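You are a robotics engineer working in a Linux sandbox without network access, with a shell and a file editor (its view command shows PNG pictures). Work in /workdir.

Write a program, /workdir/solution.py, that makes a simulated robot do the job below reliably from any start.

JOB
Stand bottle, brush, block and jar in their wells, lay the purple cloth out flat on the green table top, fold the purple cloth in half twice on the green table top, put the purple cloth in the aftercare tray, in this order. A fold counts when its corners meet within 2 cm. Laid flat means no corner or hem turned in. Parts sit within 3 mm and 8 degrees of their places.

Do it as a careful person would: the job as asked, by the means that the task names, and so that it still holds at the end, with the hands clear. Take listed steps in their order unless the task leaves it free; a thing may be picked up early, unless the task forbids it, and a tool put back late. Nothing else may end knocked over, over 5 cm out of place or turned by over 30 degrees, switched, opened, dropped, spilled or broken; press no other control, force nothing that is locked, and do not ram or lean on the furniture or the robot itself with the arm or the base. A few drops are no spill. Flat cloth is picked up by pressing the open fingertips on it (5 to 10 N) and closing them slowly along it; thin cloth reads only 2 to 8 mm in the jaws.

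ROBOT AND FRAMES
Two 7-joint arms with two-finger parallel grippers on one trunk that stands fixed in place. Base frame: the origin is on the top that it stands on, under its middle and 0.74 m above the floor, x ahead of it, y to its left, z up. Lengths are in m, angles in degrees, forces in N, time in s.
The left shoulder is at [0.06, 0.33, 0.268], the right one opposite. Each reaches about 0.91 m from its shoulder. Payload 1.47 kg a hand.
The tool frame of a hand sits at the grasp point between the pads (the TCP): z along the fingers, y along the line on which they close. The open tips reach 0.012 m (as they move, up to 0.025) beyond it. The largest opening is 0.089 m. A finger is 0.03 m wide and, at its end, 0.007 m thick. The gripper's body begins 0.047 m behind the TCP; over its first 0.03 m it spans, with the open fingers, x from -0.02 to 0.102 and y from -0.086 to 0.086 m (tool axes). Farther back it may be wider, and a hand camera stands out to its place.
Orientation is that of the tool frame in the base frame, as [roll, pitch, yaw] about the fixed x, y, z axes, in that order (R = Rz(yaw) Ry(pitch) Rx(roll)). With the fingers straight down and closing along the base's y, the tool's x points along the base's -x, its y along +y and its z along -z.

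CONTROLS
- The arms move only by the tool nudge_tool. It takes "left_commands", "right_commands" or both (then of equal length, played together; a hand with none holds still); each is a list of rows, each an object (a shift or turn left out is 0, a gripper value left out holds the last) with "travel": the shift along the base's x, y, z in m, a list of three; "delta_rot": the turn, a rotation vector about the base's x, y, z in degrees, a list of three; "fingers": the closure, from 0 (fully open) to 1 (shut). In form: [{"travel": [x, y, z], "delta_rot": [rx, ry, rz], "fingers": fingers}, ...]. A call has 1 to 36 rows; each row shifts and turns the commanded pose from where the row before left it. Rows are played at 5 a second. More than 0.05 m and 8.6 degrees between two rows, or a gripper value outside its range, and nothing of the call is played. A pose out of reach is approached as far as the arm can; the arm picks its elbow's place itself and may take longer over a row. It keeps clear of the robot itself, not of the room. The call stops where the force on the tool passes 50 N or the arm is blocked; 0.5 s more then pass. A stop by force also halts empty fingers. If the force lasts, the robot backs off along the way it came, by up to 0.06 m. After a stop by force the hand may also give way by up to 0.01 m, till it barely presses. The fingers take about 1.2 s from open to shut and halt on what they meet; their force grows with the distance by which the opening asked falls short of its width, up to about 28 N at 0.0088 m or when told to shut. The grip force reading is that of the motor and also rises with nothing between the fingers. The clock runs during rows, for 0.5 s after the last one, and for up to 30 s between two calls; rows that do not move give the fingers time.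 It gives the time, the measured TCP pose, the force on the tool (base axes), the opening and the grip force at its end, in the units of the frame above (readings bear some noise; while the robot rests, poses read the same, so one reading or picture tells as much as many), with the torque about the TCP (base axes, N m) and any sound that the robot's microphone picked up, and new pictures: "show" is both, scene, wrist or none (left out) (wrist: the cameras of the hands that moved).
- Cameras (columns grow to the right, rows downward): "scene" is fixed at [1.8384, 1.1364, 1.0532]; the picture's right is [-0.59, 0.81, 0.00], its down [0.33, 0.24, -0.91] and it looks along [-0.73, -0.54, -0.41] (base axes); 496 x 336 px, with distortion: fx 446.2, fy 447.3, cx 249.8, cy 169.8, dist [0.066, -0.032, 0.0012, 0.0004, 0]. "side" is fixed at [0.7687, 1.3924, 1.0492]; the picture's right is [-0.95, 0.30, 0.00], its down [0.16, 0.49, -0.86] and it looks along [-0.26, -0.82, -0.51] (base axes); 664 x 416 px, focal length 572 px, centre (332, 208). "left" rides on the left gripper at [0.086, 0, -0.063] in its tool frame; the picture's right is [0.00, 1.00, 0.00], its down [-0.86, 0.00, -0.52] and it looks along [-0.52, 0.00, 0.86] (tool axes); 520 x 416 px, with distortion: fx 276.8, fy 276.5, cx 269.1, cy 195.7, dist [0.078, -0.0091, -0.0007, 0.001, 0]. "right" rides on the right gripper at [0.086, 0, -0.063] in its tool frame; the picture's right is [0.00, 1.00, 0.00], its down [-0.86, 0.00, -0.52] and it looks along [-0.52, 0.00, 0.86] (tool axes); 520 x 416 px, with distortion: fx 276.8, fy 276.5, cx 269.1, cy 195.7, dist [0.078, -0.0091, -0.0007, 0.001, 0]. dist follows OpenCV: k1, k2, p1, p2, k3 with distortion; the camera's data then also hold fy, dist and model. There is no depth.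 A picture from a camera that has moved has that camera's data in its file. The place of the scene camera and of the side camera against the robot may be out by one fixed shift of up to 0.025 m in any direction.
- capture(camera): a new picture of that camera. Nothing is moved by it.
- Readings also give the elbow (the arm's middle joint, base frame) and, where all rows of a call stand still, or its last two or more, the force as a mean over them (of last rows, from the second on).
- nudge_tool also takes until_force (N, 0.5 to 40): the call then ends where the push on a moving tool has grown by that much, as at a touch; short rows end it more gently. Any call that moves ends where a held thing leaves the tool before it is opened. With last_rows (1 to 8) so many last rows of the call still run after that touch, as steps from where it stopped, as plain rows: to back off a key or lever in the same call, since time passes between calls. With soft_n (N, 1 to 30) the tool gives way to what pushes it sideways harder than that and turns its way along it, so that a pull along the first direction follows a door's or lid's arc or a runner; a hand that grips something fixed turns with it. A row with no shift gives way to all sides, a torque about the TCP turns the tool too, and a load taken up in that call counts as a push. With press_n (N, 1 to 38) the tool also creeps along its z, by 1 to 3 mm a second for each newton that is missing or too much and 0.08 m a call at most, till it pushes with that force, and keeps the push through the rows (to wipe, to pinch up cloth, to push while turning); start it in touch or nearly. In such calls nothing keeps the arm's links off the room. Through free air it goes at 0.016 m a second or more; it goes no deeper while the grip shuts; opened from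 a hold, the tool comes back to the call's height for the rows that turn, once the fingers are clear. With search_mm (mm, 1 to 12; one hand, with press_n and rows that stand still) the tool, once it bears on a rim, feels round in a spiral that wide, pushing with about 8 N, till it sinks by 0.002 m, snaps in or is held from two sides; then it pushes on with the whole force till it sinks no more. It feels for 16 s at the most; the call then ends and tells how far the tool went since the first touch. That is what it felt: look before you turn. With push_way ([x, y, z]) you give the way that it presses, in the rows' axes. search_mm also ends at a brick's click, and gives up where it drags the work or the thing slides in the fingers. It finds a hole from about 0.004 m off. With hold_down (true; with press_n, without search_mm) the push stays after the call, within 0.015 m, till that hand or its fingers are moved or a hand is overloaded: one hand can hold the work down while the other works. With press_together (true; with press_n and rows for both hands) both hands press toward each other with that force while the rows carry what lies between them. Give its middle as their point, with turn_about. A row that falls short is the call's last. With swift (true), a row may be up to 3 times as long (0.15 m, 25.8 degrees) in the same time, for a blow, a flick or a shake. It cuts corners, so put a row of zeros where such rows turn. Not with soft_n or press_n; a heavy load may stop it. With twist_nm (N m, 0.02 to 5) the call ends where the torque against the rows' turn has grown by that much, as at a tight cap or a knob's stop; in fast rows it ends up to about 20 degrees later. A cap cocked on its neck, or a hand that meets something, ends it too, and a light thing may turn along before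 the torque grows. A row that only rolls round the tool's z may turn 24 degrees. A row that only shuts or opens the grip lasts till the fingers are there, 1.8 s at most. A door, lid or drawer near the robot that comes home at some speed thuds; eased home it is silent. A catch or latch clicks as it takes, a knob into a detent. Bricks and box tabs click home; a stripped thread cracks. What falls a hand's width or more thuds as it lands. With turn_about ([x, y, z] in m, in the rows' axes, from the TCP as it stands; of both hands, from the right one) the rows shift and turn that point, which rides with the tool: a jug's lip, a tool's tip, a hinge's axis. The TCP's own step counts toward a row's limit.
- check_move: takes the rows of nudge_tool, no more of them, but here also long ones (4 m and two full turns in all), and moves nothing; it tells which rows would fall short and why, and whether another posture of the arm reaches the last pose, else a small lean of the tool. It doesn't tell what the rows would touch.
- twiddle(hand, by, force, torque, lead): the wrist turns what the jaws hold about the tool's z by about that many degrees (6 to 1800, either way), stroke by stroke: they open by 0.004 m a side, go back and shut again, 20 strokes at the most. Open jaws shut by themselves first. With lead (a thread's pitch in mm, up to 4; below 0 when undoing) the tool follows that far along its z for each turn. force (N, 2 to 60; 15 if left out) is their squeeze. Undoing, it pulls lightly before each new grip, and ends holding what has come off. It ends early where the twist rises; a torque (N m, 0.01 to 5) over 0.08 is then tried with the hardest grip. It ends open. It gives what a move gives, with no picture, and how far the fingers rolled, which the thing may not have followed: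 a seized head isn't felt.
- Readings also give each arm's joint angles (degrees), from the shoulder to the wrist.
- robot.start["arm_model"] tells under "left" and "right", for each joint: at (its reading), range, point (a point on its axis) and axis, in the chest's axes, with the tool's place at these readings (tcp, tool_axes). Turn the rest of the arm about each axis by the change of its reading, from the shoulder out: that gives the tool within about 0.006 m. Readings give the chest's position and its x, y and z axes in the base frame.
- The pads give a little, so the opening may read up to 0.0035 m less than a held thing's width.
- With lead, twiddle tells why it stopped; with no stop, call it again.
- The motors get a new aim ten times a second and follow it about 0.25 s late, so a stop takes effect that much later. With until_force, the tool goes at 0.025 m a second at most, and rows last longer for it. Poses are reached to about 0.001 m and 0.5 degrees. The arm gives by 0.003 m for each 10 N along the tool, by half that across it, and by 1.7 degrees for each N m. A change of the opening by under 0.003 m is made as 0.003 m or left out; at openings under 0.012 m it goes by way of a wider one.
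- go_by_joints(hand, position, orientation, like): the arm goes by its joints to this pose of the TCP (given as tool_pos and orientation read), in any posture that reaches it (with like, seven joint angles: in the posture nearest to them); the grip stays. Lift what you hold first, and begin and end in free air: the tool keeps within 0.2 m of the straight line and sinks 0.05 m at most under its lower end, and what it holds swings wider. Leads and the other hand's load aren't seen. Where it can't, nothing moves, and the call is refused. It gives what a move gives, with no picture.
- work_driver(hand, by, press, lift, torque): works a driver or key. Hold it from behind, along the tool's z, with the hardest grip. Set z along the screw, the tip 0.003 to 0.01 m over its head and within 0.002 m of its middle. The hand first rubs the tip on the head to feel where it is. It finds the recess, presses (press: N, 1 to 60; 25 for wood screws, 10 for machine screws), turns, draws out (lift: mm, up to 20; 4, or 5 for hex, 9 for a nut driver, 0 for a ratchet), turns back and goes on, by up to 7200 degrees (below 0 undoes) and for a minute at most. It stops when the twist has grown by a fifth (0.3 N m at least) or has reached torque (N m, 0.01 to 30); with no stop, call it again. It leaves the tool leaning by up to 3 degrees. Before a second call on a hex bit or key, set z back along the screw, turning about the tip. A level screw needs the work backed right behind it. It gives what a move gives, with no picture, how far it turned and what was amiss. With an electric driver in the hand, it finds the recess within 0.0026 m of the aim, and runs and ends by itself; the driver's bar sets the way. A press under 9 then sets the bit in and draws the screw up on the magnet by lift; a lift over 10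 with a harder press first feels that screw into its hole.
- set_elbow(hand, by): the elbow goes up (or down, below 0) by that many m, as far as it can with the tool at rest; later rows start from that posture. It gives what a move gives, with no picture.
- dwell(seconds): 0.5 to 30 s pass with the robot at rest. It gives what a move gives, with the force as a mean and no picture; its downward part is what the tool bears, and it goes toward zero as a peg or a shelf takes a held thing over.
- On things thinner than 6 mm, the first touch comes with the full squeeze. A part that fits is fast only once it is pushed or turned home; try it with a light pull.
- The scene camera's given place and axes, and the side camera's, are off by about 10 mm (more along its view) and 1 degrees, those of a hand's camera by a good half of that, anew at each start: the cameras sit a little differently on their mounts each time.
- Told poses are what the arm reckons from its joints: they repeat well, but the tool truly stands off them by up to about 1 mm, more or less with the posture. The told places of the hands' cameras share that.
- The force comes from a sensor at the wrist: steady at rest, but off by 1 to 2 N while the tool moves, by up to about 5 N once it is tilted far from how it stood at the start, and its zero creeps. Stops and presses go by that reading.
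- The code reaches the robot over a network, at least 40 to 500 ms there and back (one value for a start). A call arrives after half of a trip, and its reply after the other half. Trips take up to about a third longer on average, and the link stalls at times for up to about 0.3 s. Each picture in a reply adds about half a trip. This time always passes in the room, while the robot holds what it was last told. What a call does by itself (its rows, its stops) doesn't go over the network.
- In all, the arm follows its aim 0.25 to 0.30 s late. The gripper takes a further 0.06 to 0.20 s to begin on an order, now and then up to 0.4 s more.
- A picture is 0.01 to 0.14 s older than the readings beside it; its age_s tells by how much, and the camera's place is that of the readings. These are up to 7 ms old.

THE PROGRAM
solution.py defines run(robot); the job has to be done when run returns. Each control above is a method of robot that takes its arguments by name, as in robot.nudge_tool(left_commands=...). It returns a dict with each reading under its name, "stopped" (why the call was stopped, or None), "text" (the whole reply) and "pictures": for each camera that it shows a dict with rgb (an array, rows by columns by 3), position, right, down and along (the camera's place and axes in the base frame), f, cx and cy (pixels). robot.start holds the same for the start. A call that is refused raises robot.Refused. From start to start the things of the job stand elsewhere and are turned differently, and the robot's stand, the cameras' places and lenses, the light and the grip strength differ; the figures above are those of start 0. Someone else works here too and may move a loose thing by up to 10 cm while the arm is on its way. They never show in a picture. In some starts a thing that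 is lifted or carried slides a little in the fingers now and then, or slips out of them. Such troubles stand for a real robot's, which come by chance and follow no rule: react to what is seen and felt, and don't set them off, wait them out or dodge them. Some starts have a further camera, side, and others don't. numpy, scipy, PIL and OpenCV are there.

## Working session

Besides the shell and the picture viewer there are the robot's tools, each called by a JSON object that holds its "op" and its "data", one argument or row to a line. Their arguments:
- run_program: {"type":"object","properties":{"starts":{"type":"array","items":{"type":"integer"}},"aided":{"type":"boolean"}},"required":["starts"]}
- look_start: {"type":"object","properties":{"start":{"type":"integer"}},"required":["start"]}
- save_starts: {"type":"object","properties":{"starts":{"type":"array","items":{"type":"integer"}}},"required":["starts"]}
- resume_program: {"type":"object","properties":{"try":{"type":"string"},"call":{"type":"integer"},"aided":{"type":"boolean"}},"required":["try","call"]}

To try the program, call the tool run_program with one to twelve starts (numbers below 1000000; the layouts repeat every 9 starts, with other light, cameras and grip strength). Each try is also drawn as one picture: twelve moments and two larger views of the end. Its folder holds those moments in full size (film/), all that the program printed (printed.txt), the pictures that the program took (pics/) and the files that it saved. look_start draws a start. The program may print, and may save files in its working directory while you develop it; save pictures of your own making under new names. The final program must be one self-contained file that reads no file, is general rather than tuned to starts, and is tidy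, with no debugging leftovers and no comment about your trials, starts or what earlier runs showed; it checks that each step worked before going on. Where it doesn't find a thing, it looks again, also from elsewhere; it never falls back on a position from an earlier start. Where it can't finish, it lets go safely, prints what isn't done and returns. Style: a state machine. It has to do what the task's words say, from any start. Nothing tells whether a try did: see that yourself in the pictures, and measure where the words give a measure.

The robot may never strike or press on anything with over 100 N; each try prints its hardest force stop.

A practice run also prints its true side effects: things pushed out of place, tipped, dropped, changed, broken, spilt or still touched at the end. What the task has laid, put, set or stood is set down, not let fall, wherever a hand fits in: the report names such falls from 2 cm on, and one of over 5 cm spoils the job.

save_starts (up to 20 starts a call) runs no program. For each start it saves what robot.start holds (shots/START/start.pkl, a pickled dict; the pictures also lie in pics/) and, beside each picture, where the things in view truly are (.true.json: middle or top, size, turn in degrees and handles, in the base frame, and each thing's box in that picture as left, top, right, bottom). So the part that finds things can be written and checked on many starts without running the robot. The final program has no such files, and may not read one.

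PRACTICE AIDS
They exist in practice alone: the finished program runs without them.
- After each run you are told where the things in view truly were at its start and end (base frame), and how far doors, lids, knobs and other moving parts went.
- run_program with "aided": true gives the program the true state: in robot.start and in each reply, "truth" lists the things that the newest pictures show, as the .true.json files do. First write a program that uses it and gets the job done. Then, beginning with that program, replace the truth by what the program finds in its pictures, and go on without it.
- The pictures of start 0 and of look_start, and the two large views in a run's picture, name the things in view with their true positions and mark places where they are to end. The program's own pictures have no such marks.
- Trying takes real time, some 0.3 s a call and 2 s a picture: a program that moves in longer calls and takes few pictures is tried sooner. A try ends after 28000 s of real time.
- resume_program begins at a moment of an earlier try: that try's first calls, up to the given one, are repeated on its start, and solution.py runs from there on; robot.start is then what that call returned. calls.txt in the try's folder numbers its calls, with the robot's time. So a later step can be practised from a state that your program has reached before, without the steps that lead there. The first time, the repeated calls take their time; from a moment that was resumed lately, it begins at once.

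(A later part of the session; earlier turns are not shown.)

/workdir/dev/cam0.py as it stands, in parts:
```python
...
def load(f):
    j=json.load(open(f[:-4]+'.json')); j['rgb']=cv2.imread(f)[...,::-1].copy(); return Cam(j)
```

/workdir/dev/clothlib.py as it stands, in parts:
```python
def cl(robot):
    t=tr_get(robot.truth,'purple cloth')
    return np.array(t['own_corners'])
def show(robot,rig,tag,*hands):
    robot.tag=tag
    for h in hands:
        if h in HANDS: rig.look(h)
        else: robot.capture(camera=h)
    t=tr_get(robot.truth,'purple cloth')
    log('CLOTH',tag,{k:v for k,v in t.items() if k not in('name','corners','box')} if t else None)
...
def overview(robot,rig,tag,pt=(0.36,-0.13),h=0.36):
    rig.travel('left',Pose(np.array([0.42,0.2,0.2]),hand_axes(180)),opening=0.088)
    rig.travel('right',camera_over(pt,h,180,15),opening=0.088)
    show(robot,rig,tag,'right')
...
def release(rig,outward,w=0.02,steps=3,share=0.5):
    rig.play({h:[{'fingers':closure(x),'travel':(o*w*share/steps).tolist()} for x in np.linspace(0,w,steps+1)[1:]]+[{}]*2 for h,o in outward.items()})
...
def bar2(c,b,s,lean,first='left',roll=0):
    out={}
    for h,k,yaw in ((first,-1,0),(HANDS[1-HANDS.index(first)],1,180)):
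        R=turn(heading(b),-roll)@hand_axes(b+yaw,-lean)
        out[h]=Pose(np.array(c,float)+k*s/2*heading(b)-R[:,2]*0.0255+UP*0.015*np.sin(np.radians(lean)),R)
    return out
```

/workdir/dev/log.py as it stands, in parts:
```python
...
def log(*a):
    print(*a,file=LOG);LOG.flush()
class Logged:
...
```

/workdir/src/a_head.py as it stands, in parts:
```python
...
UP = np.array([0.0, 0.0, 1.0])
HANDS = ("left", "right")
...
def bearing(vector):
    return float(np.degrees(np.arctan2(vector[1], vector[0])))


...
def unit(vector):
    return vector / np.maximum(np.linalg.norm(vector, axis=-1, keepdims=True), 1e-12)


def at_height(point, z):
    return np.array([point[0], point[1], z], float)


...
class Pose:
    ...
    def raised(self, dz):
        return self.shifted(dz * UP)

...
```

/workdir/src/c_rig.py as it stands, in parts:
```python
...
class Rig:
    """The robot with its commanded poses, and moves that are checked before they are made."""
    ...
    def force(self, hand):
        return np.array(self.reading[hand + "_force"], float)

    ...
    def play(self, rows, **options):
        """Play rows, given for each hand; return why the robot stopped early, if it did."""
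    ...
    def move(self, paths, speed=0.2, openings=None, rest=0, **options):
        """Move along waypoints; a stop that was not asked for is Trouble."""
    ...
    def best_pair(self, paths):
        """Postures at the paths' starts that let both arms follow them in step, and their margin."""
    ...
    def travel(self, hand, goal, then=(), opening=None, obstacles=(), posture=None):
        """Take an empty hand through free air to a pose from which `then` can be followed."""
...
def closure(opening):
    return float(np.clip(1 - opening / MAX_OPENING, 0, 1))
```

```bash
cd /workdir && for f in build.py log.py truth.py clothlib.py off.py last.sh t_parts.py t_c5.py t_c7.py t_f2.py t_f3.py t_p1.py; do echo "#### $f"; cat dev/$f; done
```

```text
#### build.py
import sys,glob
s=''.join(open(f).read() for f in sorted(glob.glob('/workdir/src/*.py')))
for f in sys.argv[1:]: s+='\n\n'+open(f).read()
open('/workdir/solution.py','w').write(s.rstrip()+'\n')
#### log.py
import pickle,time,sys
LOG=open('log.txt','w')
def log(*a):
    print(*a,file=LOG);LOG.flush()
class Logged:
    def __init__(s,robot):
        s._r=robot;s.start=dict(robot.start);s.Refused=robot.Refused;s.truth=robot.start.get('truth');s.n=0;s.last=robot.start;s.tag=''
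        if 'arm_model' not in s.start:
            s.start['arm_model']=pickle.load(open('/workdir/shots/0/start.pkl','rb'))['arm_model']
    def __getattr__(s,name):
        def call(**k):
            s.n+=1
            try: r=getattr(s._r,name)(**k)
            except s.Refused as e:
                log('  REFUSED',name,e); raise
            s.truth=r.get('truth') or s.truth
            if 'time_s' in r: s.last=r
            if name=='capture':
                pickle.dump(dict(pic=r['pictures'][k['camera']],cam=k['camera'],truth=s.truth,last={a:b for a,b in s.last.items() if a not in('pictures','text')},tag=s.tag,n=s.n),open('v%03d_%s.pkl'%(s.n,k['camera']),'wb'))
                log('  #%d capture'%s.n,k['camera'],s.tag)
            elif name=='check_move': log('  check',r['text'][:300])
            else:
                hs=[k['hand']] if 'hand' in k else [h for h in HANDS if h+'_commands' in k]
                o={a:b for a,b in k.items() if a not in('left_commands','right_commands','position','orientation','hand','like')}
                log('  #%d %.0fs %s'%(s.n,r['time_s'],name[:5]),o or '',*['%s p%s F%s w%.4f q%s'%(h[0],r[h+'_tool_pos'],r[h+'_force'],r[h+'_grip_width'],[round(x) for x in r[h+'_joint angles']]) for h in hs],('STOP '+r['stopped'].split(';')[0]) if r['stopped'] else '',r['text'].split('time_s')[0].strip() if not r['stopped'] else '',*[l for l in r['text'].split('\n') if 'sound' in l or 'heard' in l])
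            return r
        return call
#### truth.py
NAMES={'bottle':'chain wash bottle','brush':'chain brush','block':'buffing block','jar':'polish jar'}
def tr_get(truth,name):
    for t in truth:
        if t['name']==name and 'centre' in t: return t
def tr_pose(truth,name):
    t=tr_get(truth,NAMES.get(name,name))
    if t is None: return None
    return Pose(np.array([*t['centre'][:2],t['foot_top_z'][0]]),turn(UP,t['yaw']-90))
#### clothlib.py
def cl(robot):
    t=tr_get(robot.truth,'purple cloth')
    return np.array(t['own_corners'])
def show(robot,rig,tag,*hands):
    robot.tag=tag
    for h in hands:
        if h in HANDS: rig.look(h)
        else: robot.capture(camera=h)
    t=tr_get(robot.truth,'purple cloth')
    log('CLOTH',tag,{k:v for k,v in t.items() if k not in('name','corners','box')} if t else None)
def tip_pose(p,h,yaw,tilt=0,w=0.0):
    R=hand_axes(yaw,tilt)
    return Pose(at_height(p,h)-R[:,2]*tip_reach(w)+UP*0.015*abs(np.sin(np.radians(tilt))),R)
def pinch(rig,hand,inward,w=0.03,f=7,steps=8):
    f0=rig.force(hand)
    rig.move({hand:[rig.aim[hand].raised(-0.06)]},0.025,until_force=5)
    for _ in range(8):
        rig.play({hand:[{}]*3},press_n=f)
        if (rig.force(hand)-f0)[2]>0.65*f: break
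    rows=[{'fingers':closure(x),'travel':(inward*w/2/steps).tolist()} for x in np.linspace(w,0,steps+1)[1:]]
    rig.play({hand:rows+[{}]},press_n=f)
def overview(robot,rig,tag,pt=(0.36,-0.13),h=0.36):
    rig.travel('left',Pose(np.array([0.42,0.2,0.2]),hand_axes(180)),opening=0.088)
    rig.travel('right',camera_over(pt,h,180,15),opening=0.088)
    show(robot,rig,tag,'right')
def tension(rig,axis):
    r=rig.reading
    return (np.array(r['right_mean force'])-np.array(r['left_mean force']))@axis/2
def pinch2(rig,inward,w=0.02,f=7,steps=6,share=0.5):
    """inward: dict hand->unit vector"""
    for hand in inward:
        f0=rig.force(hand)
        rig.move({hand:[rig.aim[hand].raised(-0.06)]},0.025,until_force=5)
        for _ in range(8):
            rig.play({hand:[{}]*3},press_n=f)
            if (rig.force(hand)-f0)[2]>0.65*f: break
        rows=[{'fingers':closure(x),'travel':(inward[hand]*w*share/steps).tolist()} for x in np.linspace(w,0,steps+1)[1:]]
        rig.play({hand:rows+[{}]},press_n=f)
        rig.move({hand:[rig.aim[hand].raised(0.006)]},0.05)
def release(rig,outward,w=0.02,steps=3,share=0.5):
    rig.play({h:[{'fingers':closure(x),'travel':(o*w*share/steps).tolist()} for x in np.linspace(0,w,steps+1)[1:]]+[{}]*2 for h,o in outward.items()})
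def tip(pose,w=0): return pose.p+pose.R[:,2]*tip_reach(w)
def plan_pair(rig,A,B,yawsA,yawsB,way):
    best=None
    for ha,hb in (('left','right'),('right','left')):
        for ya in yawsA:
            for yb in yawsB:
                P={ha:[tip_pose(a,a[2],ya+da,0) for a,b,da,db in way],hb:[tip_pose(b,b[2],yb+db,0) for a,b,da,db in way]}
                q,m=rig.best_pair(P)
                if q is None: continue
                merit=min(m,0.03)-2e-5*sum(np.linalg.norm(q[h]-rig.joints(h)[0]) for h in HANDS)
                if best is None or merit>best[0]: best=(merit,m,q,P,ha,hb)
    log('pair',best[1],best[2],best[4]);return best[2:]
def spread(rig,outward,w=0.03,steps=5,share=0.5,f=3):
    rig.play({h:[{}]*2+[{'fingers':closure(x),'travel':(o*w*share/steps).tolist()} for x in np.linspace(0,w,steps+1)[1:]]+[{}] for h,o in outward.items()},press_n=f)
def barp(c,b,s,roll=0,yl=180,yr=180):
    out={}
    for h,k,yaw in (('left',-1,yl),('right',1,yr)):
        R=turn(heading(b),-roll)@hand_axes(b+yaw)
        out[h]=Pose(np.array(c,float)+k*s/2*heading(b)-R[:,2]*0.0255,R)
    return out
def bar2(c,b,s,lean,first='left',roll=0):
    out={}
    for h,k,yaw in ((first,-1,0),(HANDS[1-HANDS.index(first)],1,180)):
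        R=turn(heading(b),-roll)@hand_axes(b+yaw,-lean)
        out[h]=Pose(np.array(c,float)+k*s/2*heading(b)-R[:,2]*0.0255+UP*0.015*np.sin(np.radians(lean)),R)
    return out
#### off.py
import sys,glob,pickle,time
exec(''.join(open(f).read() for f in sorted(glob.glob('/workdir/src/*.py'))))
exec(open('/workdir/dev/truth.py').read())
class Fake:
    Refused=Exception
    def __init__(s,n=0): s.start=pickle.load(open('/workdir/shots/%d/start.pkl'%n,'rb'))
np.set_printoptions(precision=3,suppress=True,linewidth=170)
#### last.sh
#!/bin/bash
cd /workdir; date; cat $(ls -d runs/* | tail -1)/log.txt | grep -E "${1:-.}" | sed 's/ q\[[^]]*\]//g' | cut -c1-250; python3 dev/sheet.py last ${2:-4} ${3:-0.9}
#### t_parts.py
def run(robot):
    robot=Logged(robot);rig=Rig(robot);T=robot.truth
    tray=tr_pose(T,'aftercare tray');poses={p:tr_pose(T,p.name) for p in PARTS}
    robot.tag='survey'
    rig.travel('left',camera_over((0.33,0.22),0.42,0));rig.look('left')
    for pt,h,yaw,tilt in [((0.33,-0.27),0.42,0,31),((0.32,-0.28),0.33,90,31),((0.30,-0.30),0.30,180,-5),((0.28,-0.32),0.25,250,-10)]:
        rig.travel('right',camera_over(pt,h,yaw,tilt));rig.look('right')
    for p in PARTS:
        ob=[Box(tray,TRAY_SIZE)]+[o.box(poses[o]) for o in PARTS if o is not p]
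        tf=plan_transfer(rig,p,poses[p],p.seat(tray),ob)
        print(p.name,tf.posture.round())
        rig.travel('right',tf.hover,[tf.pick,*tf.way,tf.place,tf.place.raised(0.1)],obstacles=ob+[p.box(poses[p])],posture=tf.posture,opening=0.08)
        robot.tag='hover '+p.name;rig.look('right')
        rig.grip({'right':tf.width+0.016})
        rig.move({'right':[tf.pick]},0.1,rest=1)
        rig.grip({'right':tf.width-0.012},3)
        robot.tag='grip '+p.name;rig.look('right')
        rig.move({'right':tf.way[:1]},0.1,rest=1)
        robot.tag='lift '+p.name;rig.look('right')
        rig.move({'right':tf.way[1:]},0.15,rest=1)
        rig.move({'right':[tf.place.raised(0.028)]},0.1,rest=2)
        robot.tag='above '+p.name;rig.look('right')
        st=rig.move({'right':[tf.place.raised(-0.002)]},0.02,until_force=4)
        if rig.pose('right').p[2]>tf.place.p[2]+0.004:
            rig.play({'right':[{}]*5},press_n=6,search_mm=4,push_way=[0,0,-1]);print(rig.reading['text'][:300])
        print('err',rig.pose('right').p-tf.place.p)
        rig.grip({'right':tf.width+0.008})
        rig.move({'right':[tf.place.raised(0.07)]},0.1,rest=1)
        robot.tag='after '+p.name;rig.look('right')
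        print(tr_get(robot.truth,NAMES[p.name]),p.seat(tray).p)
        poses[p]=p.seat(tray)
    robot.tag='end'
    rig.travel('right',camera_over((0.33,-0.27),0.42,0));rig.look('right')
#### t_c5.py
def run(robot):
    robot=Logged(robot);rig=Rig(robot)
    show(robot,rig,'start','left')
    C=cl(robot);w=0.032;Y=np.array([0,1.,0]);X=np.array([1.,0,0])
    A=np.array([0.32,0.152+0.006+w/2,0])
    way=[tip_pose(A,0.03,180),tip_pose(A,0.05,180),tip_pose((0.36,0.0),0.06,180),tip_pose((0.37,-0.18),0.04,180),tip_pose((0.38,-0.24),0.004,180)]
    rig.travel('right',Pose(np.array([0.40,-0.45,0.22]),hand_axes(180)),opening=0.088)
    rig.travel('left',way[0],way[1:],opening=w)
    show(robot,rig,'hover','left')
    pinch2(rig,{"left":Y},w,steps=8)
    rig.move({'left':way[1:2]},0.08,rest=2)
    show(robot,rig,'up','left')
    rig.move({'left':way[2:]},0.1,rest=2)
    show(robot,rig,'down','left')
    spread(rig,{'left':-Y},w)
    rig.move({'left':[rig.aim['left'].raised(0.05)]},0.08)
    show(robot,rig,'open','left')
    overview(robot,rig,'flat')
#### t_c7.py
def run(robot):
    robot=Logged(robot);rig=Rig(robot)
    show(robot,rig,'start','right')
    C=cl(robot);w=0.036;Y=np.array([0,1.,0]);X=np.array([1.,0,0])
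    d=unit(at_height(C[1]-C[2],0));o=np.cross(UP,d);a=bearing(d)
    A=at_height(C[2]+0.011*d-(0.004+w/2)*o,0);B=at_height(C[1]-0.011*d-(0.004+w/2)*o,0)
    s=np.linalg.norm(A-B)-0.004
    def bar(x,y,z,b,roll=0):
        c=np.array([x,y,z]);out={}
        for h,k,yaw in (('left',-1,180),('right',1,180)):
            R=turn(heading(b),-roll)@hand_axes(b+yaw)
            out[h]=Pose(c+k*s/2*heading(b)-R[:,2]*0.0255,R)
        return out
    m=(A+B)/2;yc=-0.135
    way=[bar(*m[:2],0.15,a),bar(*m[:2],0.012,a),bar(*(m-0.02*o)[:2],0.05,a),bar(0.37,-0.1,0.2,-20),bar(0.33,yc,0.28,-70,20),bar(0.25,yc,0.28,-90,35),bar(0.16,yc,0.26,-90,42),bar(0.20,yc,0.215,-90,38),bar(0.32,yc,0.12,-90,20),bar(0.42,yc,0.035,-90),bar(0.48,yc,0.015,-90),bar(0.485,yc,0.002,-90)]
    P={h:[p[h] for p in way] for h in HANDS}
    q,m=rig.best_pair(P);log(q,m)
    rig.travel('right',Pose(np.array([0.40,-0.45,0.22]),hand_axes(180)),opening=0.088)
    for h in ('left','right'):
        rig.travel(h,P[h][1],P[h][2:],opening=w,posture=q[h])
    log(rig.joints('left'),rig.joints('right'))
    show(robot,rig,'hover','left','right')
    pinch2(rig,{'left':-o},w,steps=8)
    pinch2(rig,{'right':-o},w,steps=8)
    rig.move({h:P[h][2:6] for h in HANDS},0.1,rest=2)
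    show(robot,rig,'up','left','right')
    log('RES',[(cl(robot)[i]-tip(rig.pose(h))).round(3) for i,h in ((2,'left'),(1,'right'))])
    rig.move({h:P[h][6:7] for h in HANDS},0.1,rest=2)
    show(robot,rig,'mid','scene')
    rig.move({h:P[h][7:] for h in HANDS},0.1,rest=2)
    show(robot,rig,'down','left','right')
    spread(rig,{h:X for h in HANDS},w)
    rig.move({h:[rig.aim[h].raised(0.05)] for h in HANDS},0.08)
    show(robot,rig,'open','left','right')
    overview(robot,rig,'flat')
#### t_f2.py
def run(robot):
    robot=Logged(robot);rig=Rig(robot)
    show(robot,rig,'start','right')
    C=cl(robot);w=0.036;X=np.array([1.,0,0])
    NR,FR,FL,NL=[at_height(c,0) for c in C]
    r=(NR+FR)/2;l=(NL+FL)/2;m=(r+l)/2;s=np.linalg.norm(r-l)-0.026;b=bearing(r-l)
    way=[barp(m+0.15*UP,b,s),barp(m+0.012*UP,b,s),barp(m+0.15*UP,b,s),barp(m-0.08*X+0.14*UP,b,s),barp(m-0.055*X+0.10*UP,b,s),barp(m+0.04*X+0.03*UP,b,s),barp(m+0.08*X+0.015*UP,b,s),barp(m+0.085*X+0.004*UP,b,s)]
    away={h:way[-1][h].shifted(0.05*UP) for h in HANDS}
    P={h:[p[h] for p in way+[away]] for h in HANDS}
    q,m=rig.best_pair(P);log(q,m)
    for h in ('right','left'):
        rig.travel(h,P[h][1],P[h][2:] if 0 else [],opening=w,posture=q[h])
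    pinch2(rig,{h:X for h in HANDS},w,steps=8,share=0)
    show(robot,rig,'pinched','left','right')
    rig.move({h:P[h][2:4] for h in HANDS},0.1,rest=2)
    show(robot,rig,'up','left','right')
    rig.move({h:P[h][4:-1] for h in HANDS},0.1,rest=2)
    show(robot,rig,'down','left','right')
    release(rig,{h:X for h in HANDS},0.03)
    show(robot,rig,'open','left','right')
    rig.move({h:[rig.aim[h].raised(0.05)] for h in HANDS},0.06,rest=2)
    show(robot,rig,'away','left','right')
    overview(robot,rig,'flat')
#### t_f3.py
def run(robot):
    robot=Logged(robot);rig=Rig(robot)
    show(robot,rig,'start','right')
    C=cl(robot);w=0.04;X=np.array([1.,0,0]);Y=np.array([0,1.,0]);D=-Y
    hem=at_height(C.mean(0),0);m=hem+0.066*X;s=0.104;L=14
    def B(c): return bar2(c,0,s,L)
    way=[B(m+0.15*UP),B(m+0.014*UP),B(m+0.15*UP),B(m-0.09*D+0.14*UP),B(m-0.065*D+0.10*UP),B(m+0.03*D+0.03*UP),B(m+0.07*D+0.015*UP),B(m+0.075*D+0.006*UP)]
    P={h:[p[h] for p in way] for h in HANDS}
    q,m=rig.best_pair(P);log(q,m)
    for h in ('right','left'):
        rig.travel(h,P[h][1],P[h][2:] if 0 else [],opening=w,posture=q[h])
    pinch2(rig,{h:X for h in HANDS},w,steps=8,share=0.001)
    show(robot,rig,'pinched','left','right')
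    rig.move({h:P[h][2:4] for h in HANDS},0.1,rest=2)
    show(robot,rig,'up','left','right','scene')
    rig.move({h:P[h][4:] for h in HANDS},0.1,rest=2)
    show(robot,rig,'down','left','right')
    release(rig,{h:D for h in HANDS},0.03)
    rig.move({h:[rig.aim[h].raised(0.05)] for h in HANDS},0.06,rest=2)
    show(robot,rig,'away','left','right')
    overview(robot,rig,'flat')
#### t_p1.py
def run(robot):
    robot=Logged(robot);rig=Rig(robot)
    show(robot,rig,'start','right')
    C=cl(robot);w=0.044;X=np.array([1.,0,0]);Y=np.array([0,1.,0]);D=-Y
    tray=tr_pose(robot.truth,'aftercare tray');c=tray.apply((0.032,0,0.004));b=bearing(tray.R[:,0]);D=-tray.R[:,1]
    g=np.array([0.417,-0.222+0.004+w/2,0])
    def T(p,h,yaw): return Pose(at_height(p,h+0.0255),hand_axes(yaw))
    e=c+D*(0.068-0.042)
    way=[T(g,0.02,180),T(g,0.05,180),T(c-D*0.09,0.075,180+b),T(c-D*0.02,0.06,180+b),T(e+0.01*D,0.03,180+b),T(e+0.012*D,0.012,180+b)]
    rig.travel('right',way[0],way[1:],opening=w)
    pinch2(rig,{'right':Y},w,steps=8)
    show(robot,rig,'pinched','right')
    rig.move({'right':way[1:3]},0.08,rest=2)
    show(robot,rig,'up','right')
    rig.move({'right':way[3:]},0.08,rest=2)
    show(robot,rig,'down','right')
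    spread(rig,{'right':D},w)
    rig.move({'right':[rig.aim['right'].raised(0.06)]},0.06,rest=2)
    show(robot,rig,'away','right')
    overview(robot,rig,'flat',(0.37,-0.37),0.3)
```

```bash
cd /workdir && cat dev/sheet.py dev/mont.py summ.py; ls runs/023_start0 runs/023_start0/film runs/024_start0; cat runs/023_start0/log.txt | cut -c1-330; python3 -c "
import json;print(json.dumps(json.load(open('shots/0/pics/000_left.true.json')),indent=0)[:3000].replace('\n',' '))"; ls shots/0 shots/0/pics
```

```text
import sys,glob,pickle,cv2,numpy as np,os
sys.path.insert(0,'/workdir/dev')
from mont import mont
# usage: sheet.py run cols scale [filter...]
runs=sorted(glob.glob('/workdir/runs/*'))
d=runs[-1] if sys.argv[1]=='last' else glob.glob('/workdir/runs/%s*'%sys.argv[1])[0]
if os.path.exists('/workdir/tmp/a.png'): os.remove('/workdir/tmp/a.png')
ims=[]
for f in sorted(glob.glob(d+'/v*.pkl')):
    v=pickle.load(open(f,'rb'));name='%d %s %s'%(v['n'],v['cam'],v['tag'])
    if sys.argv[4:] and not any((v['n']==int(k)) if k.isdigit() else (int(k.split('-')[0])<=v['n']<=int(k.split('-')[1])) if '-' in k else k in name for k in sys.argv[4:]): continue
    im=np.ascontiguousarray(v['pic']['rgb'][...,::-1])[:416,:520].copy();cv2.putText(im,name,(4,18),0,0.6,(0,0,255),2);ims.append(im)
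mont(ims,int(sys.argv[2]),'/workdir/tmp/a.png',float(sys.argv[3]))
import sys,cv2,numpy as np
def mont(ims,cols,out,scale=1):
    h=max(i.shape[0] for i in ims);w=max(i.shape[1] for i in ims)
    ims=[cv2.copyMakeBorder(i,0,h-i.shape[0],0,w-i.shape[1],0) for i in ims]
    while len(ims)%cols: ims.append(np.zeros_like(ims[0]))
    m=np.vstack([np.hstack(ims[i:i+cols]) for i in range(0,len(ims),cols)])
    if scale!=1: m=cv2.resize(m,None,fx=scale,fy=scale,interpolation=cv2.INTER_AREA if scale<1 else cv2.INTER_CUBIC)
    cv2.imwrite(out,m)
if __name__=='__main__':
    ims=[]
    for f in sys.argv[4:]:
        i=cv2.imread(f); cv2.putText(i,'/'.join(f.split('/')[1::2])[:-4],(4,14),0,0.45,(0,0,255),1); ims.append(i)
    mont(ims,int(sys.argv[2]),sys.argv[1],float(sys.argv[3]))
import pickle,json,glob,sys
import numpy as np,cv2
for s in range(18):
    d=pickle.load(open(f'shots/{s}/start.pkl','rb'))
    t=json.load(open(f'shots/{s}/pics/000_scene.true.json'))
    print('==',s,list(d['pictures']),d['left_tool_pos'],d['left_orientation'],d['right_tool_pos'],d['right_orientation'],d['chest position'])
    for th in t['things']:
        th.pop('box',None);th.pop('foot_top_z',None);th.pop('tilt',None);th.pop('corners',None)
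        print('   ',*[v for v in th.values()])
ims=[]
for cam in ['scene','left','right','side']:
    ims=[]
    for s in range(9):
        im=cv2.imread(f'shots/{s}/pics/000_{cam}.png')
        if im is None: im=np.zeros((416,664,3),np.uint8)
        ims.append(cv2.resize(im,(ims[0].shape[1],ims[0].shape[0])) if ims else im)
    cv2.imwrite(f'tmp/m_{cam}.png',np.vstack([np.hstack(ims[i*3:i*3+3]) for i in range(3)]))
runs/023_start0:
calls.txt
film
film.png
log.txt
pics
printed.txt
solution.py
v001_right.pkl
v012_left.pkl
v013_right.pkl
v015_left.pkl
v016_right.pkl
v017_scene.pkl
v019_left.pkl
v020_right.pkl
v023_left.pkl
v024_right.pkl
v027_right.pkl

runs/023_start0/film:
00_259s.png
01_274s.png
02_274s.png
03_291s.png
04_309s.png
05_309s.png
06_329s.png
07_329s.png
08_348s.png
09_348s.png
10_348s.png
11_366s.png

runs/024_start0:
calls.txt
film
film.png
log.txt
pics
printed.txt
solution.py
v001_right.pkl
v007_right.pkl
v009_right.pkl
v011_right.pkl
v014_right.pkl
v020_right.pkl
  #1 capture right start
CLOTH start {'centre': [0.418, -0.132, 0.002], 'top_z': 0.014, 'own_corners': [[0.351, -0.272, 0.002], [0.355, -0.274, 0.001], [0.358, 0.007, 0.001], [0.353, 0.003, 0.008]], 'lies_open': 0.51}
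{'left': array([  48.93379691,   14.35028042,   12.99417617,  109.91814964,
        -20.05258418,   50.97112766, -106.64320569]), 'right': array([ -0.19756946,  12.3947905 ,  24.50697   , 109.66157398,
         0.65490642,  71.82688696,  24.09869821])} 0.04978268701025254
  #2 316s nudge  r p[0.4786, -0.1341, 0.0421] F[-0.1, -0.6, 0.3] w0.0405 q[0, 26, 25, 117, -6, 52, 28]  
  #3 322s nudge  l p[0.3631, -0.1339, 0.0427] F[-0.2, 0.0, 0.2] w0.0400 q[52, 28, 8, 114, -29, 34, -97]  
  #4 324s nudge {'until_force': 5} l p[0.3631, -0.1349, 0.0306] F[-0.2, -0.2, 1.2] w0.0400 q[52, 30, 8, 114, -30, 33, -96] STOP stopped in row 5 (left hand): the force on the tool changed by as much as was asked 
  #5 325s nudge {'press_n': 7} l p[0.3638, -0.1349, 0.0301] F[-1.5, 0.5, 6.8] w0.0405 q[52, 30, 8, 114, -30, 32, -96]  
  #6 329s nudge {'press_n': 7} l p[0.3647, -0.135, 0.0304] F[-0.7, -1.0, 6.5] w0.0048 q[52, 30, 8, 114, -30, 32, -96]  
  #7 330s nudge  l p[0.3642, -0.1334, 0.0323] F[-0.1, -0.2, 0.1] w0.0048 q[52, 29, 8, 114, -30, 33, -97]  
  #8 332s nudge {'until_force': 5} r p[0.4787, -0.1345, 0.0282] F[0.1, -0.1, 1.1] w0.0405 q[0, 28, 24, 117, -7, 51, 28] STOP stopped in row 6 (right hand): the force on the tool changed by as much as was asked 
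  #9 333s nudge {'press_n': 7} r p[0.479, -0.1334, 0.0276] F[-1.0, -1.5, 8.9] w0.0407 q[0, 28, 24, 117, -8, 50, 28]  
  #10 342s nudge {'press_n': 7} r p[0.4792, -0.1336, 0.0287] F[-0.1, 0.1, 6.4] w0.0053 q[0, 28, 24, 117, -7, 50, 28]  
  #11 343s nudge  r p[0.4781, -0.1343, 0.0308] F[-0.3, 0.1, 0.2] w0.0023 q[0, 27, 24, 117, -7, 51, 28]  
  #12 capture left pinched
  #13 capture right pinched
CLOTH pinched {'centre': [0.42, -0.134, 0.003], 'top_z': 0.02, 'own_corners': [[0.349, -0.257, 0.002], [0.351, -0.258, 0.001], [0.365, -0.007, 0.001], [0.359, -0.013, 0.009]], 'lies_open': 0.46}
  #14 348s nudge  l p[0.3621, -0.0443, 0.168] F[1.9, -0.2, 0.3] w0.0044 q[42, 1, 12, 128, -17, 44, -113] r p[0.4776, -0.044, 0.1685] F[-2.1, 0.1, 0.0] w0.0023 q[6, 22, 29, 100, -2, 72, 35]  
  #15 capture left up
  #16 capture right up
  #17 capture scene up
CLOTH up {'centre': [0.418, -0.043, 0.084], 'top_z': 0.157, 'own_corners': [[0.348, -0.05, 0.019], [0.351, -0.048, 0.012], [0.368, -0.033, 0.013], [0.359, -0.025, 0.022]], 'lies_open': 0.08}
  #18 352s nudge  l p[0.3633, -0.211, 0.0373] F[1.9, 0.4, 5.0] w0.0048 q[55, 39, 10, 96, -29, 42, -96] r p[0.4788, -0.2088, 0.0363] F[-2.0, 0.1, 4.3] w0.0023 q[-6, 22, 21, 123, -6, 50, 19]  
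  #19 capture left down
  #20 capture right down
CLOTH down {'centre': [0.418, -0.155, 0.005], 'top_z': 0.025, 'own_corners': [[0.344, -0.101, 0.001], [0.35, -0.088, 0.001], [0.363, -0.083, 0.002], [0.357, -0.086, 0.008]], 'lies_open': 0.26}
  #21 354s nudge  l p[0.3619, -0.2239, 0.034] F[-0.5, 0.3, 0.4] w0.0299 q[56, 42, 10, 93, -29, 43, -96] r p[0.4775, -0.2236, 0.0339] F[0.0, 0.1, 0.4] w0.0304 q[-8, 22, 22, 123, -7, 50, 18]  
  #22 357s nudge  l p[0.3619, -0.2245, 0.084] F[-0.6, -0.2, -0.1] w0.0299 q[55, 37, 12, 92, -27, 49, -98] r p[0.4779, -0.2239, 0.0838] F[-0.1, -0.2, 0.0] w0.0304 q[-9, 16, 23, 122, -4, 57, 16]  
  #23 capture left away
  #24 capture right away
CLOTH away {'centre': [0.416, -0.154, 0.004], 'top_z': 0.018, 'own_corners': [[0.342, -0.098, 0.001], [0.348, -0.086, 0.001], [0.361, -0.082, 0.002], [0.355, -0.084, 0.009]], 'lies_open': 0.27}
  #25 363s nudge  l p[0.419, 0.1997, 0.1999] F[-0.6, 0.0, 0.0] w0.0876 q[37, -15, -16, 137, -5, 58, 24]  
  #26 365s nudge  r p[0.3962, -0.1295, 0.2766] F[-0.3, -0.1, 0.1] w0.0888 q[0, -31, 30, 138, 9, 56, 24]  
  #27 capture right flat
CLOTH flat {'centre': [0.416, -0.154, 0.004], 'top_z': 0.018, 'own_corners': [[0.342, -0.098, 0.001], [0.348, -0.086, 0.001], [0.361, -0.082, 0.002], [0.355, -0.084, 0.009]], 'lies_open': 0.27}
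{ "time_s": 0.0, "things": [ { "name": "aftercare tray", "centre": [ 0.339, -0.394, 0.014 ], "size": [ 0.192, 0.256, 0.028 ], "yaw": 86.0, "tilt": 0, "foot_top_z": [ 0.0, 0.028 ], "box": [ -15, 91, 23, 170 ] }, { "name": "chain wash bottle", "centre": [ 0.187, -0.213, 0.04 ], "size": [ 0.03, 0.03, 0.079 ], "yaw": 103.0, "tilt": 0, "foot_top_z": [ 0.0, 0.079 ] }, { "name": "chain brush", "centre": [ 0.267, -0.153, 0.038 ], "size": [ 0.022, 0.022, 0.076 ], "yaw": 98.0, "tilt": 0, "foot_top_z": [ 0.0, 0.076 ], "box": [ 26, -35, 93, -19 ] }, { "name": "buffing block", "centre": [ 0.357, -0.254, 0.03 ], "size": [ 0.016, 0.03, 0.06 ], "yaw": 100.0, "tilt": 0, "foot_top_z": [ 0.0, 0.06 ], "box": [ -17, 51, 37, 94 ] }, { "name": "polish jar", "centre": [ 0.466, -0.193, 0.021 ], "size": [ 0.041, 0.041, 0.042 ], "yaw": 91.0, "tilt": 0, "foot_top_z": [ 0.0, 0.042 ], "box": [ 75, 143, 125, 184 ] }, { "name": "purple cloth", "centre": [ 0.341, 0.232, 0.013 ], "corners": [ [ 0.467, 0.156, 0.015 ], [ 0.467, 0.328, 0.003 ], [ 0.196, 0.3, 0.001 ], [ 0.206, 0.143, 0.007 ] ], "top_z": 0.038, "own_corners": [ [ 0.457, 0.168, 0.001 ], [ 0.467, 0.328, 0.003 ], [ 0.196, 0.3, 0.001 ], [ 0.206, 0.143, 0.007 ] ], "lies_open": 0.62, "box": [ 359, -39, 562, 173 ] }, { "name": "green table top", "top": [ 0.185, -0.072, 0.0 ], "size": [ 0.895, 0.71 ], "yaw": -90.0 }, { "name": "aftercare tray", "top": [ 0.371, -0.396, 0.004 ], "size": [ 0.182, 0.182 ], "yaw": -94.0 }, { "name": "wooden tray", "centre": [ 0.228, 0.145, 0.009 ], "size": [ 0.2, 0.33, 0.018 ], "yaw": 85.0, "tilt": 0, "foot_top_z": [ 0.0, 0.018 ], "box": [ 270, -29, 387, 105 ] } ] }
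shots/0:
pics
start.pkl

shots/0/pics:
000_left.json
000_left.png
000_left.true.json
000_right.json
000_right.png
000_right.true.json
000_scene.json
000_scene.png
000_scene.true.json
000_side.json
000_side.png
000_side.true.json
```

View /workdir/start0/pics/000_side.png

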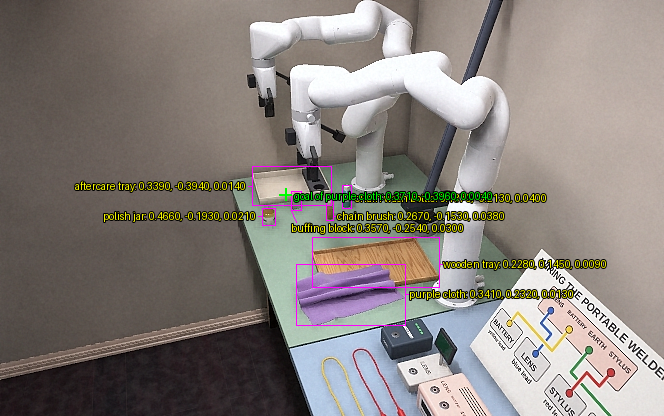

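```bash
cd /workdir && python3 dev/sheet.py 023 4 0.9
```

```text
(no output)
```

View /workdir/tmp/a.png

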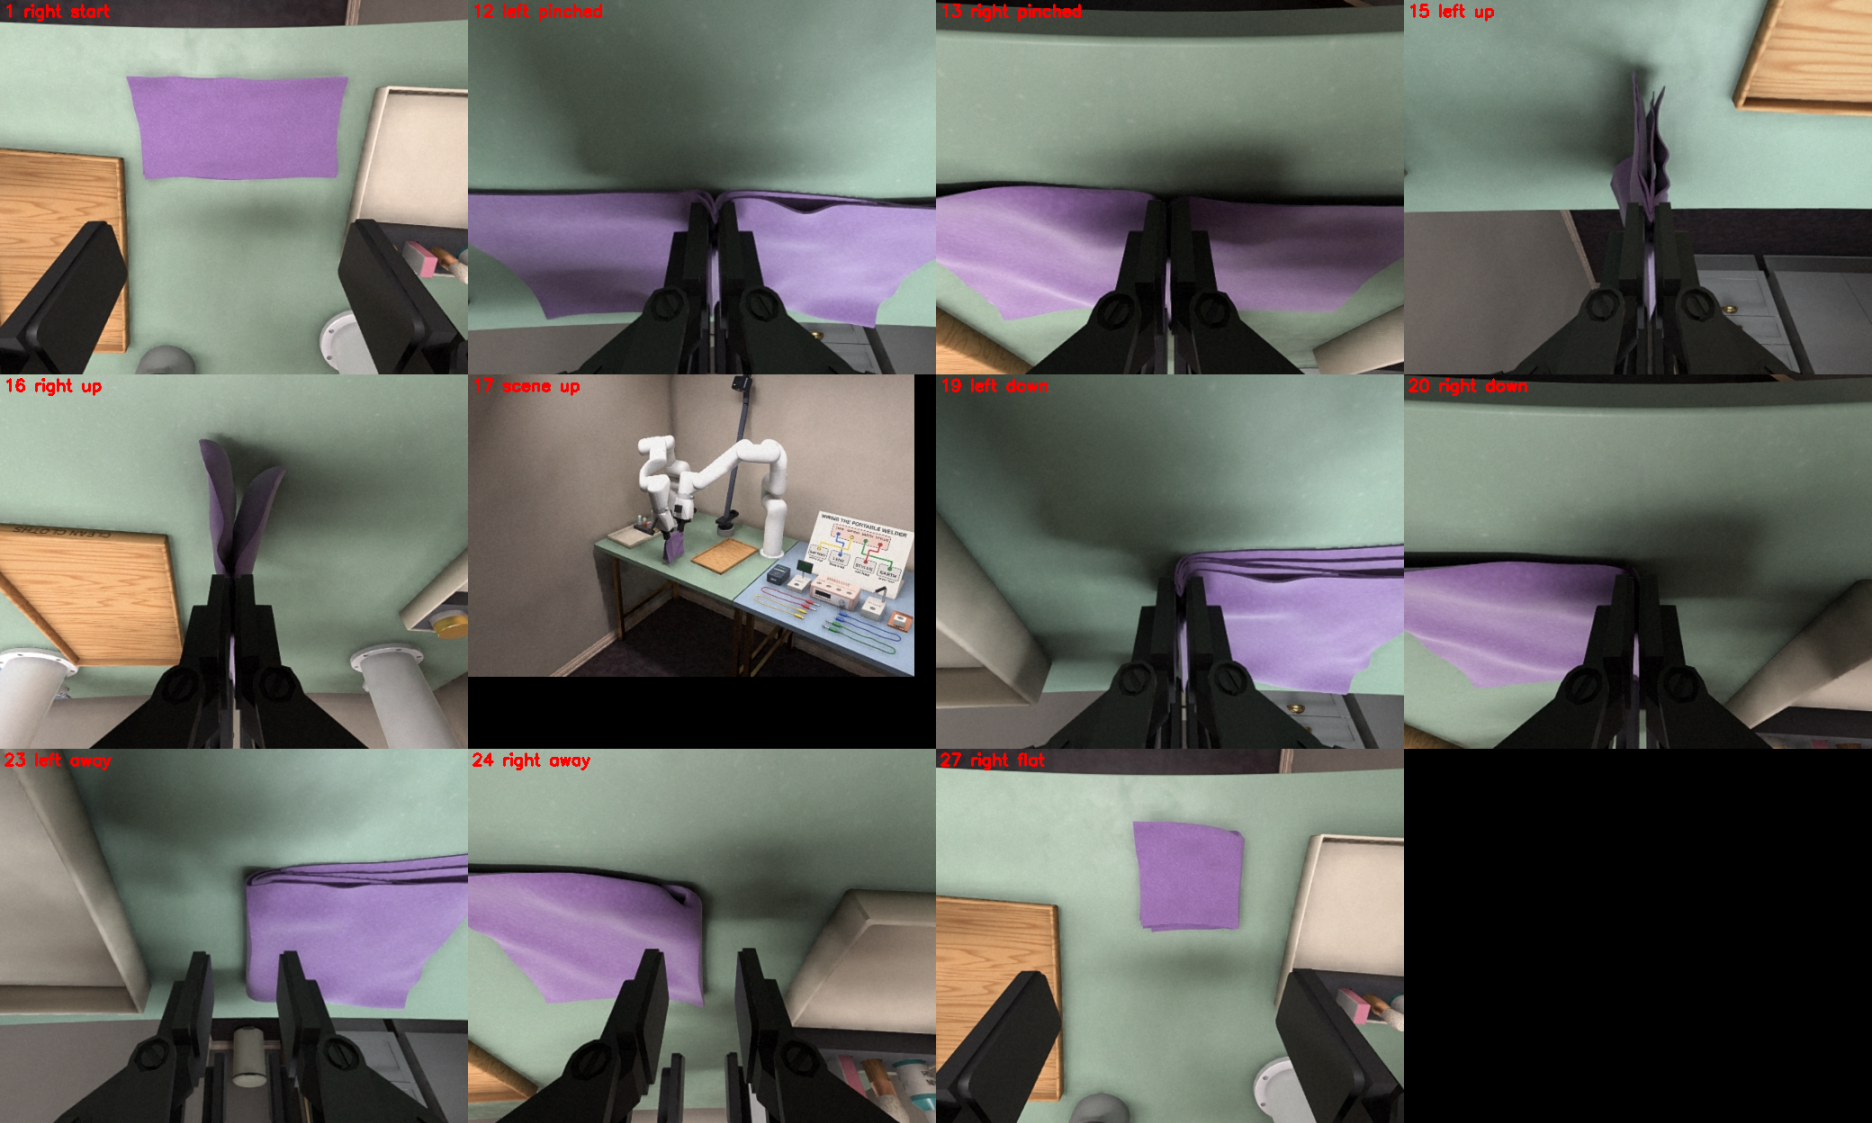

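```bash
cd /workdir && cat >> dev/clothlib.py <<'E'
def pinch3(rig,inward,w=0.036,f=7,steps=8,share=0.5):
    f0={h:rig.force(h) for h in inward}
    for hand in inward:
        rig.move({hand:[rig.aim[hand].raised(-0.06)]},0.025,until_force=5)
    for _ in range(8):
        rig.play({h:[{}]*3 for h in inward},press_n=f)
        if all((rig.force(h)-f0[h])[2]>0.65*f for h in inward): break
    rig.play({h:[{'fingers':closure(x),'travel':(inward[h]*w*share/steps).tolist()} for x in np.linspace(w,0,steps+1)[1:]]+[{}] for h in inward},press_n=f)
    rig.move({h:[rig.aim[h].raised(0.006)] for h in inward},0.05)
def spreadof(robot):
    C=cl(robot);D=np.linalg.norm(C[:,None]-C,axis=-1);return D.max().round(4)
E
cat > dev/t_f4.py <<'E'
def run(robot):
    robot=Logged(robot);rig=Rig(robot)
    show(robot,rig,'start','right')
    C=cl(robot);w=0.036;Y=np.array([0,1.,0])
    D=unit(at_height(C[0]+C[1]-C[2]-C[3],0));X=np.cross(UP,D);b=bearing(X)
    hem=at_height(C.mean(0),0);m=hem+0.065*X-0.002*D;s=0.092;L=15
    def B(c,e=0.004): return bar2(c,b,s-e,L)
    way=[B(m+0.15*UP,0),B(m+0.014*UP,0),B(m+0.15*UP),B(m-0.09*D+0.14*UP),B(m-0.065*D+0.10*UP),B(m+0.03*D+0.03*UP),B(m+0.07*D+0.015*UP),B(m+0.075*D+0.009*UP)]
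    P={h:[p[h] for p in way] for h in HANDS}
    q,m=rig.best_pair(P);log(q,m)
    for h in ('right','left'):
        rig.travel(h,P[h][1],P[h][2:] if 0 else [],opening=w,posture=q[h])
    pinch3(rig,{h:X for h in HANDS},w,steps=8,share=0.001)
    show(robot,rig,'pinched','left','right')
    rig.move({h:P[h][2:4] for h in HANDS},0.1,rest=2)
    show(robot,rig,'up','left','right')
    rig.move({h:P[h][4:] for h in HANDS},0.1,rest=2)
    show(robot,rig,'down','left','right')
    release(rig,{h:D for h in HANDS},0.03)
    rig.move({h:[rig.aim[h].raised(0.05)] for h in HANDS},0.06,rest=2)
    show(robot,rig,'away','left','right')
    overview(robot,rig,'flat');log(spreadof(robot))
E
python3 dev/build.py dev/log.py dev/truth.py dev/clothlib.py dev/t_f4.py
```

```text
(no output)
```

{"op": "resume_program", "data": {
  "try": "022_start0",
  "call": 161,
  "aided": true
}}

```text
start 0: the program ran to its end; ended at 361 s after 27 calls; force stops 0; side effects: none; picture: runs/025_start0/film.png
truly, at the start (base frame, m): aftercare tray middle [0.339, -0.394, 0.014], turned 86.0 degrees; chain wash bottle middle [0.187, -0.213, 0.04], turned 103.0 degrees; chain brush middle [0.267, -0.153, 0.038], turned 98.0 degrees; buffing block middle [0.357, -0.254, 0.03], turned 100.0 degrees; polish jar middle [0.466, -0.193, 0.021], turned 91.0 degrees; purple cloth middle [0.341, 0.232, 0.013], its own corners [[0.457, 0.168, 0.001], [0.467, 0.328, 0.003], [0.196, 0.3, 0.001], [0.206, 0.143, 0.007]], 62% lying open; green table top top [0.185, -0.072, 0.0], turned -90.0 degrees; aftercare tray top [0.371, -0.396, 0.004], turned -94.0 degrees; wooden tray middle [0.228, 0.145, 0.009], turned 85.0 degrees
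truly, at the end (base frame, m): aftercare tray middle [0.338, -0.395, 0.014], turned 85.0 degrees; chain wash bottle middle [0.241, -0.455, 0.044], turned 57.0 degrees; chain brush middle [0.245, -0.412, 0.042], turned 78.0 degrees; buffing block middle [0.247, -0.375, 0.034], turned 86.0 degrees; polish jar middle [0.252, -0.327, 0.025], turned 91.0 degrees; purple cloth middle [0.418, -0.159, 0.008], its own corners [[0.344, -0.159, 0.001], [0.37, -0.13, 0.001], [0.365, -0.079, 0.001], [0.357, -0.083, 0.006]], 27% lying open; green table top top [0.185, -0.072, 0.0], turned -90.0 degrees; aftercare tray top [0.37, -0.398, 0.004], turned -95.0 degrees; wooden tray middle [0.228, 0.145, 0.009], turned 85.0 degrees; battery pack middle [0.27, 0.468, 0.025], turned 90.0 degrees; red lead middle [0.385, 0.538, 0.003]; yellow lead middle [0.465, 0.538, 0.003]; lens stand middle [0.269, 0.57, 0.055], turned 90.0 degrees
```

```bash
cd /workdir && dev/last.sh . 4 0.8
```

```text
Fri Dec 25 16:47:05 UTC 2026
  #1 capture right start
CLOTH start {'centre': [0.418, -0.132, 0.002], 'top_z': 0.014, 'own_corners': [[0.351, -0.272, 0.002], [0.355, -0.274, 0.001], [0.358, 0.007, 0.001], [0.353, 0.003, 0.008]], 'lies_open': 0.51}
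{'left': array([  48.51689139,   14.13434653,   13.08245917,  110.44050965,
        -21.27173563,   50.19289361, -106.59038636]), 'right': array([  0.13188338,  12.00232105,  24.25096228, 110.08583951,
         1.44957486,  72.59033738,  24.41079932])} 0.03708167573444204
  #2 316s nudge  r p[0.4717, -0.133, 0.0424] F[-0.1, -0.3, 0.2] w0.0363  
  #3 320s go_by  l p[0.3669, -0.1325, 0.1696] F[-0.3, -0.2, 0.1] w0.0881  
  #4 322s nudge  l p[0.3663, -0.1317, 0.0428] F[-0.4, -0.2, 0.2] w0.0357  
  #5 323s nudge {'until_force': 5} l p[0.3668, -0.1322, 0.0312] F[-0.3, -0.3, 1.4] w0.0357 STOP stopped in row 5 (left hand): the force on the tool changed by as much as was asked 
  #6 325s nudge {'until_force': 5} r p[0.4717, -0.1328, 0.0294] F[-0.3, 0.0, 1.3] w0.0363 STOP stopped in row 5 (right hand): the force on the tool changed by as much as was asked 
  #7 326s nudge {'press_n': 7} l p[0.3681, -0.1332, 0.0306] F[-1.4, 1.0, 6.6] w0.0361 r p[0.4719, -0.1325, 0.0291] F[0.0, -0.9, 6.1] w0.0363  
  #8 335s nudge {'press_n': 7} l p[0.3696, -0.1339, 0.031] F[1.3, -0.8, 6.7] w0.0032 r p[0.4717, -0.1317, 0.0296] F[-2.0, -0.3, 9.2] w0.0055  
  #9 337s nudge  l p[0.3686, -0.1319, 0.0321] F[0.4, -0.2, 0.9] w0.0028 r p[0.4704, -0.1329, 0.033] F[-1.1, -0.8, 3.5] w0.0021  
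  #10 capture left pinched
  #11 capture right pinched
CLOTH pinched {'centre': [0.419, -0.132, 0.003], 'top_z': 0.019, 'own_corners': [[0.345, -0.255, 0.002], [0.347, -0.256, 0.001], [0.366, -0.005, 0.001], [0.362, -0.01, 0.008]], 'lies_open': 0.45}
  #12 341s nudge  l p[0.3693, -0.0413, 0.1679] F[-0.1, 0.0, -0.1] w0.0028 r p[0.4705, -0.0425, 0.1669] F[-0.3, -0.1, 0.1] w0.0021  
  #13 capture left up
  #14 capture right up
CLOTH up {'centre': [0.422, -0.041, 0.086], 'top_z': 0.152, 'own_corners': [[0.351, -0.065, 0.018], [0.36, -0.065, 0.014], [0.376, -0.025, 0.013], [0.365, -0.023, 0.024]], 'lies_open': 0.13}
  #15 345s nudge  l p[0.3674, -0.2064, 0.0362] F[0.2, 0.3, 0.6] w0.0028 r p[0.4686, -0.2071, 0.0359] F[-0.7, -0.1, 0.7] w0.0021  
  #16 capture left down
  #17 capture right down
CLOTH down {'centre': [0.418, -0.159, 0.008], 'top_z': 0.022, 'own_corners': [[0.344, -0.159, 0.001], [0.371, -0.13, 0.001], [0.366, -0.081, 0.001], [0.358, -0.084, 0.006]], 'lies_open': 0.25}
  #18 347s nudge  l p[0.3673, -0.2214, 0.0367] F[-0.3, -0.1, 0.0] w0.0299 r p[0.4691, -0.2227, 0.0359] F[0.1, 0.1, 0.3] w0.0299  
  #19 350s nudge  l p[0.3678, -0.2216, 0.0866] F[-0.5, 0.1, -0.1] w0.0299 r p[0.4693, -0.2221, 0.0855] F[0.1, 0.0, 0.0] w0.0299  
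  #20 capture left away
  #21 capture right away
CLOTH away {'centre': [0.418, -0.159, 0.008], 'top_z': 0.023, 'own_corners': [[0.344, -0.159, 0.001], [0.37, -0.13, 0.001], [0.365, -0.079, 0.001], [0.357, -0.083, 0.006]], 'lies_open': 0.27}
  #22 352s nudge  l p[0.3677, -0.2212, 0.1686] F[-0.4, -0.1, 0.2] w0.0299  
  #23 354s go_by  l p[0.36, 0.2482, 0.2499] F[-0.5, 0.1, 0.1] w0.0299  
  #24 357s go_by  l p[0.4204, 0.1999, 0.1999] F[-0.5, 0.1, 0.0] w0.0299  
  #25 358s nudge  l p[0.4197, 0.2001, 0.1998] F[-0.4, 0.0, 0.0] w0.0883  
  #26 361s nudge  r p[0.3973, -0.1294, 0.2743] F[0.0, -0.3, 0.0] w0.0883  
  #27 capture right flat
CLOTH flat {'centre': [0.418, -0.159, 0.008], 'top_z': 0.023, 'own_corners': [[0.344, -0.159, 0.001], [0.37, -0.13, 0.001], [0.365, -0.079, 0.001], [0.357, -0.083, 0.006]], 'lies_open': 0.27}
0.0827
```

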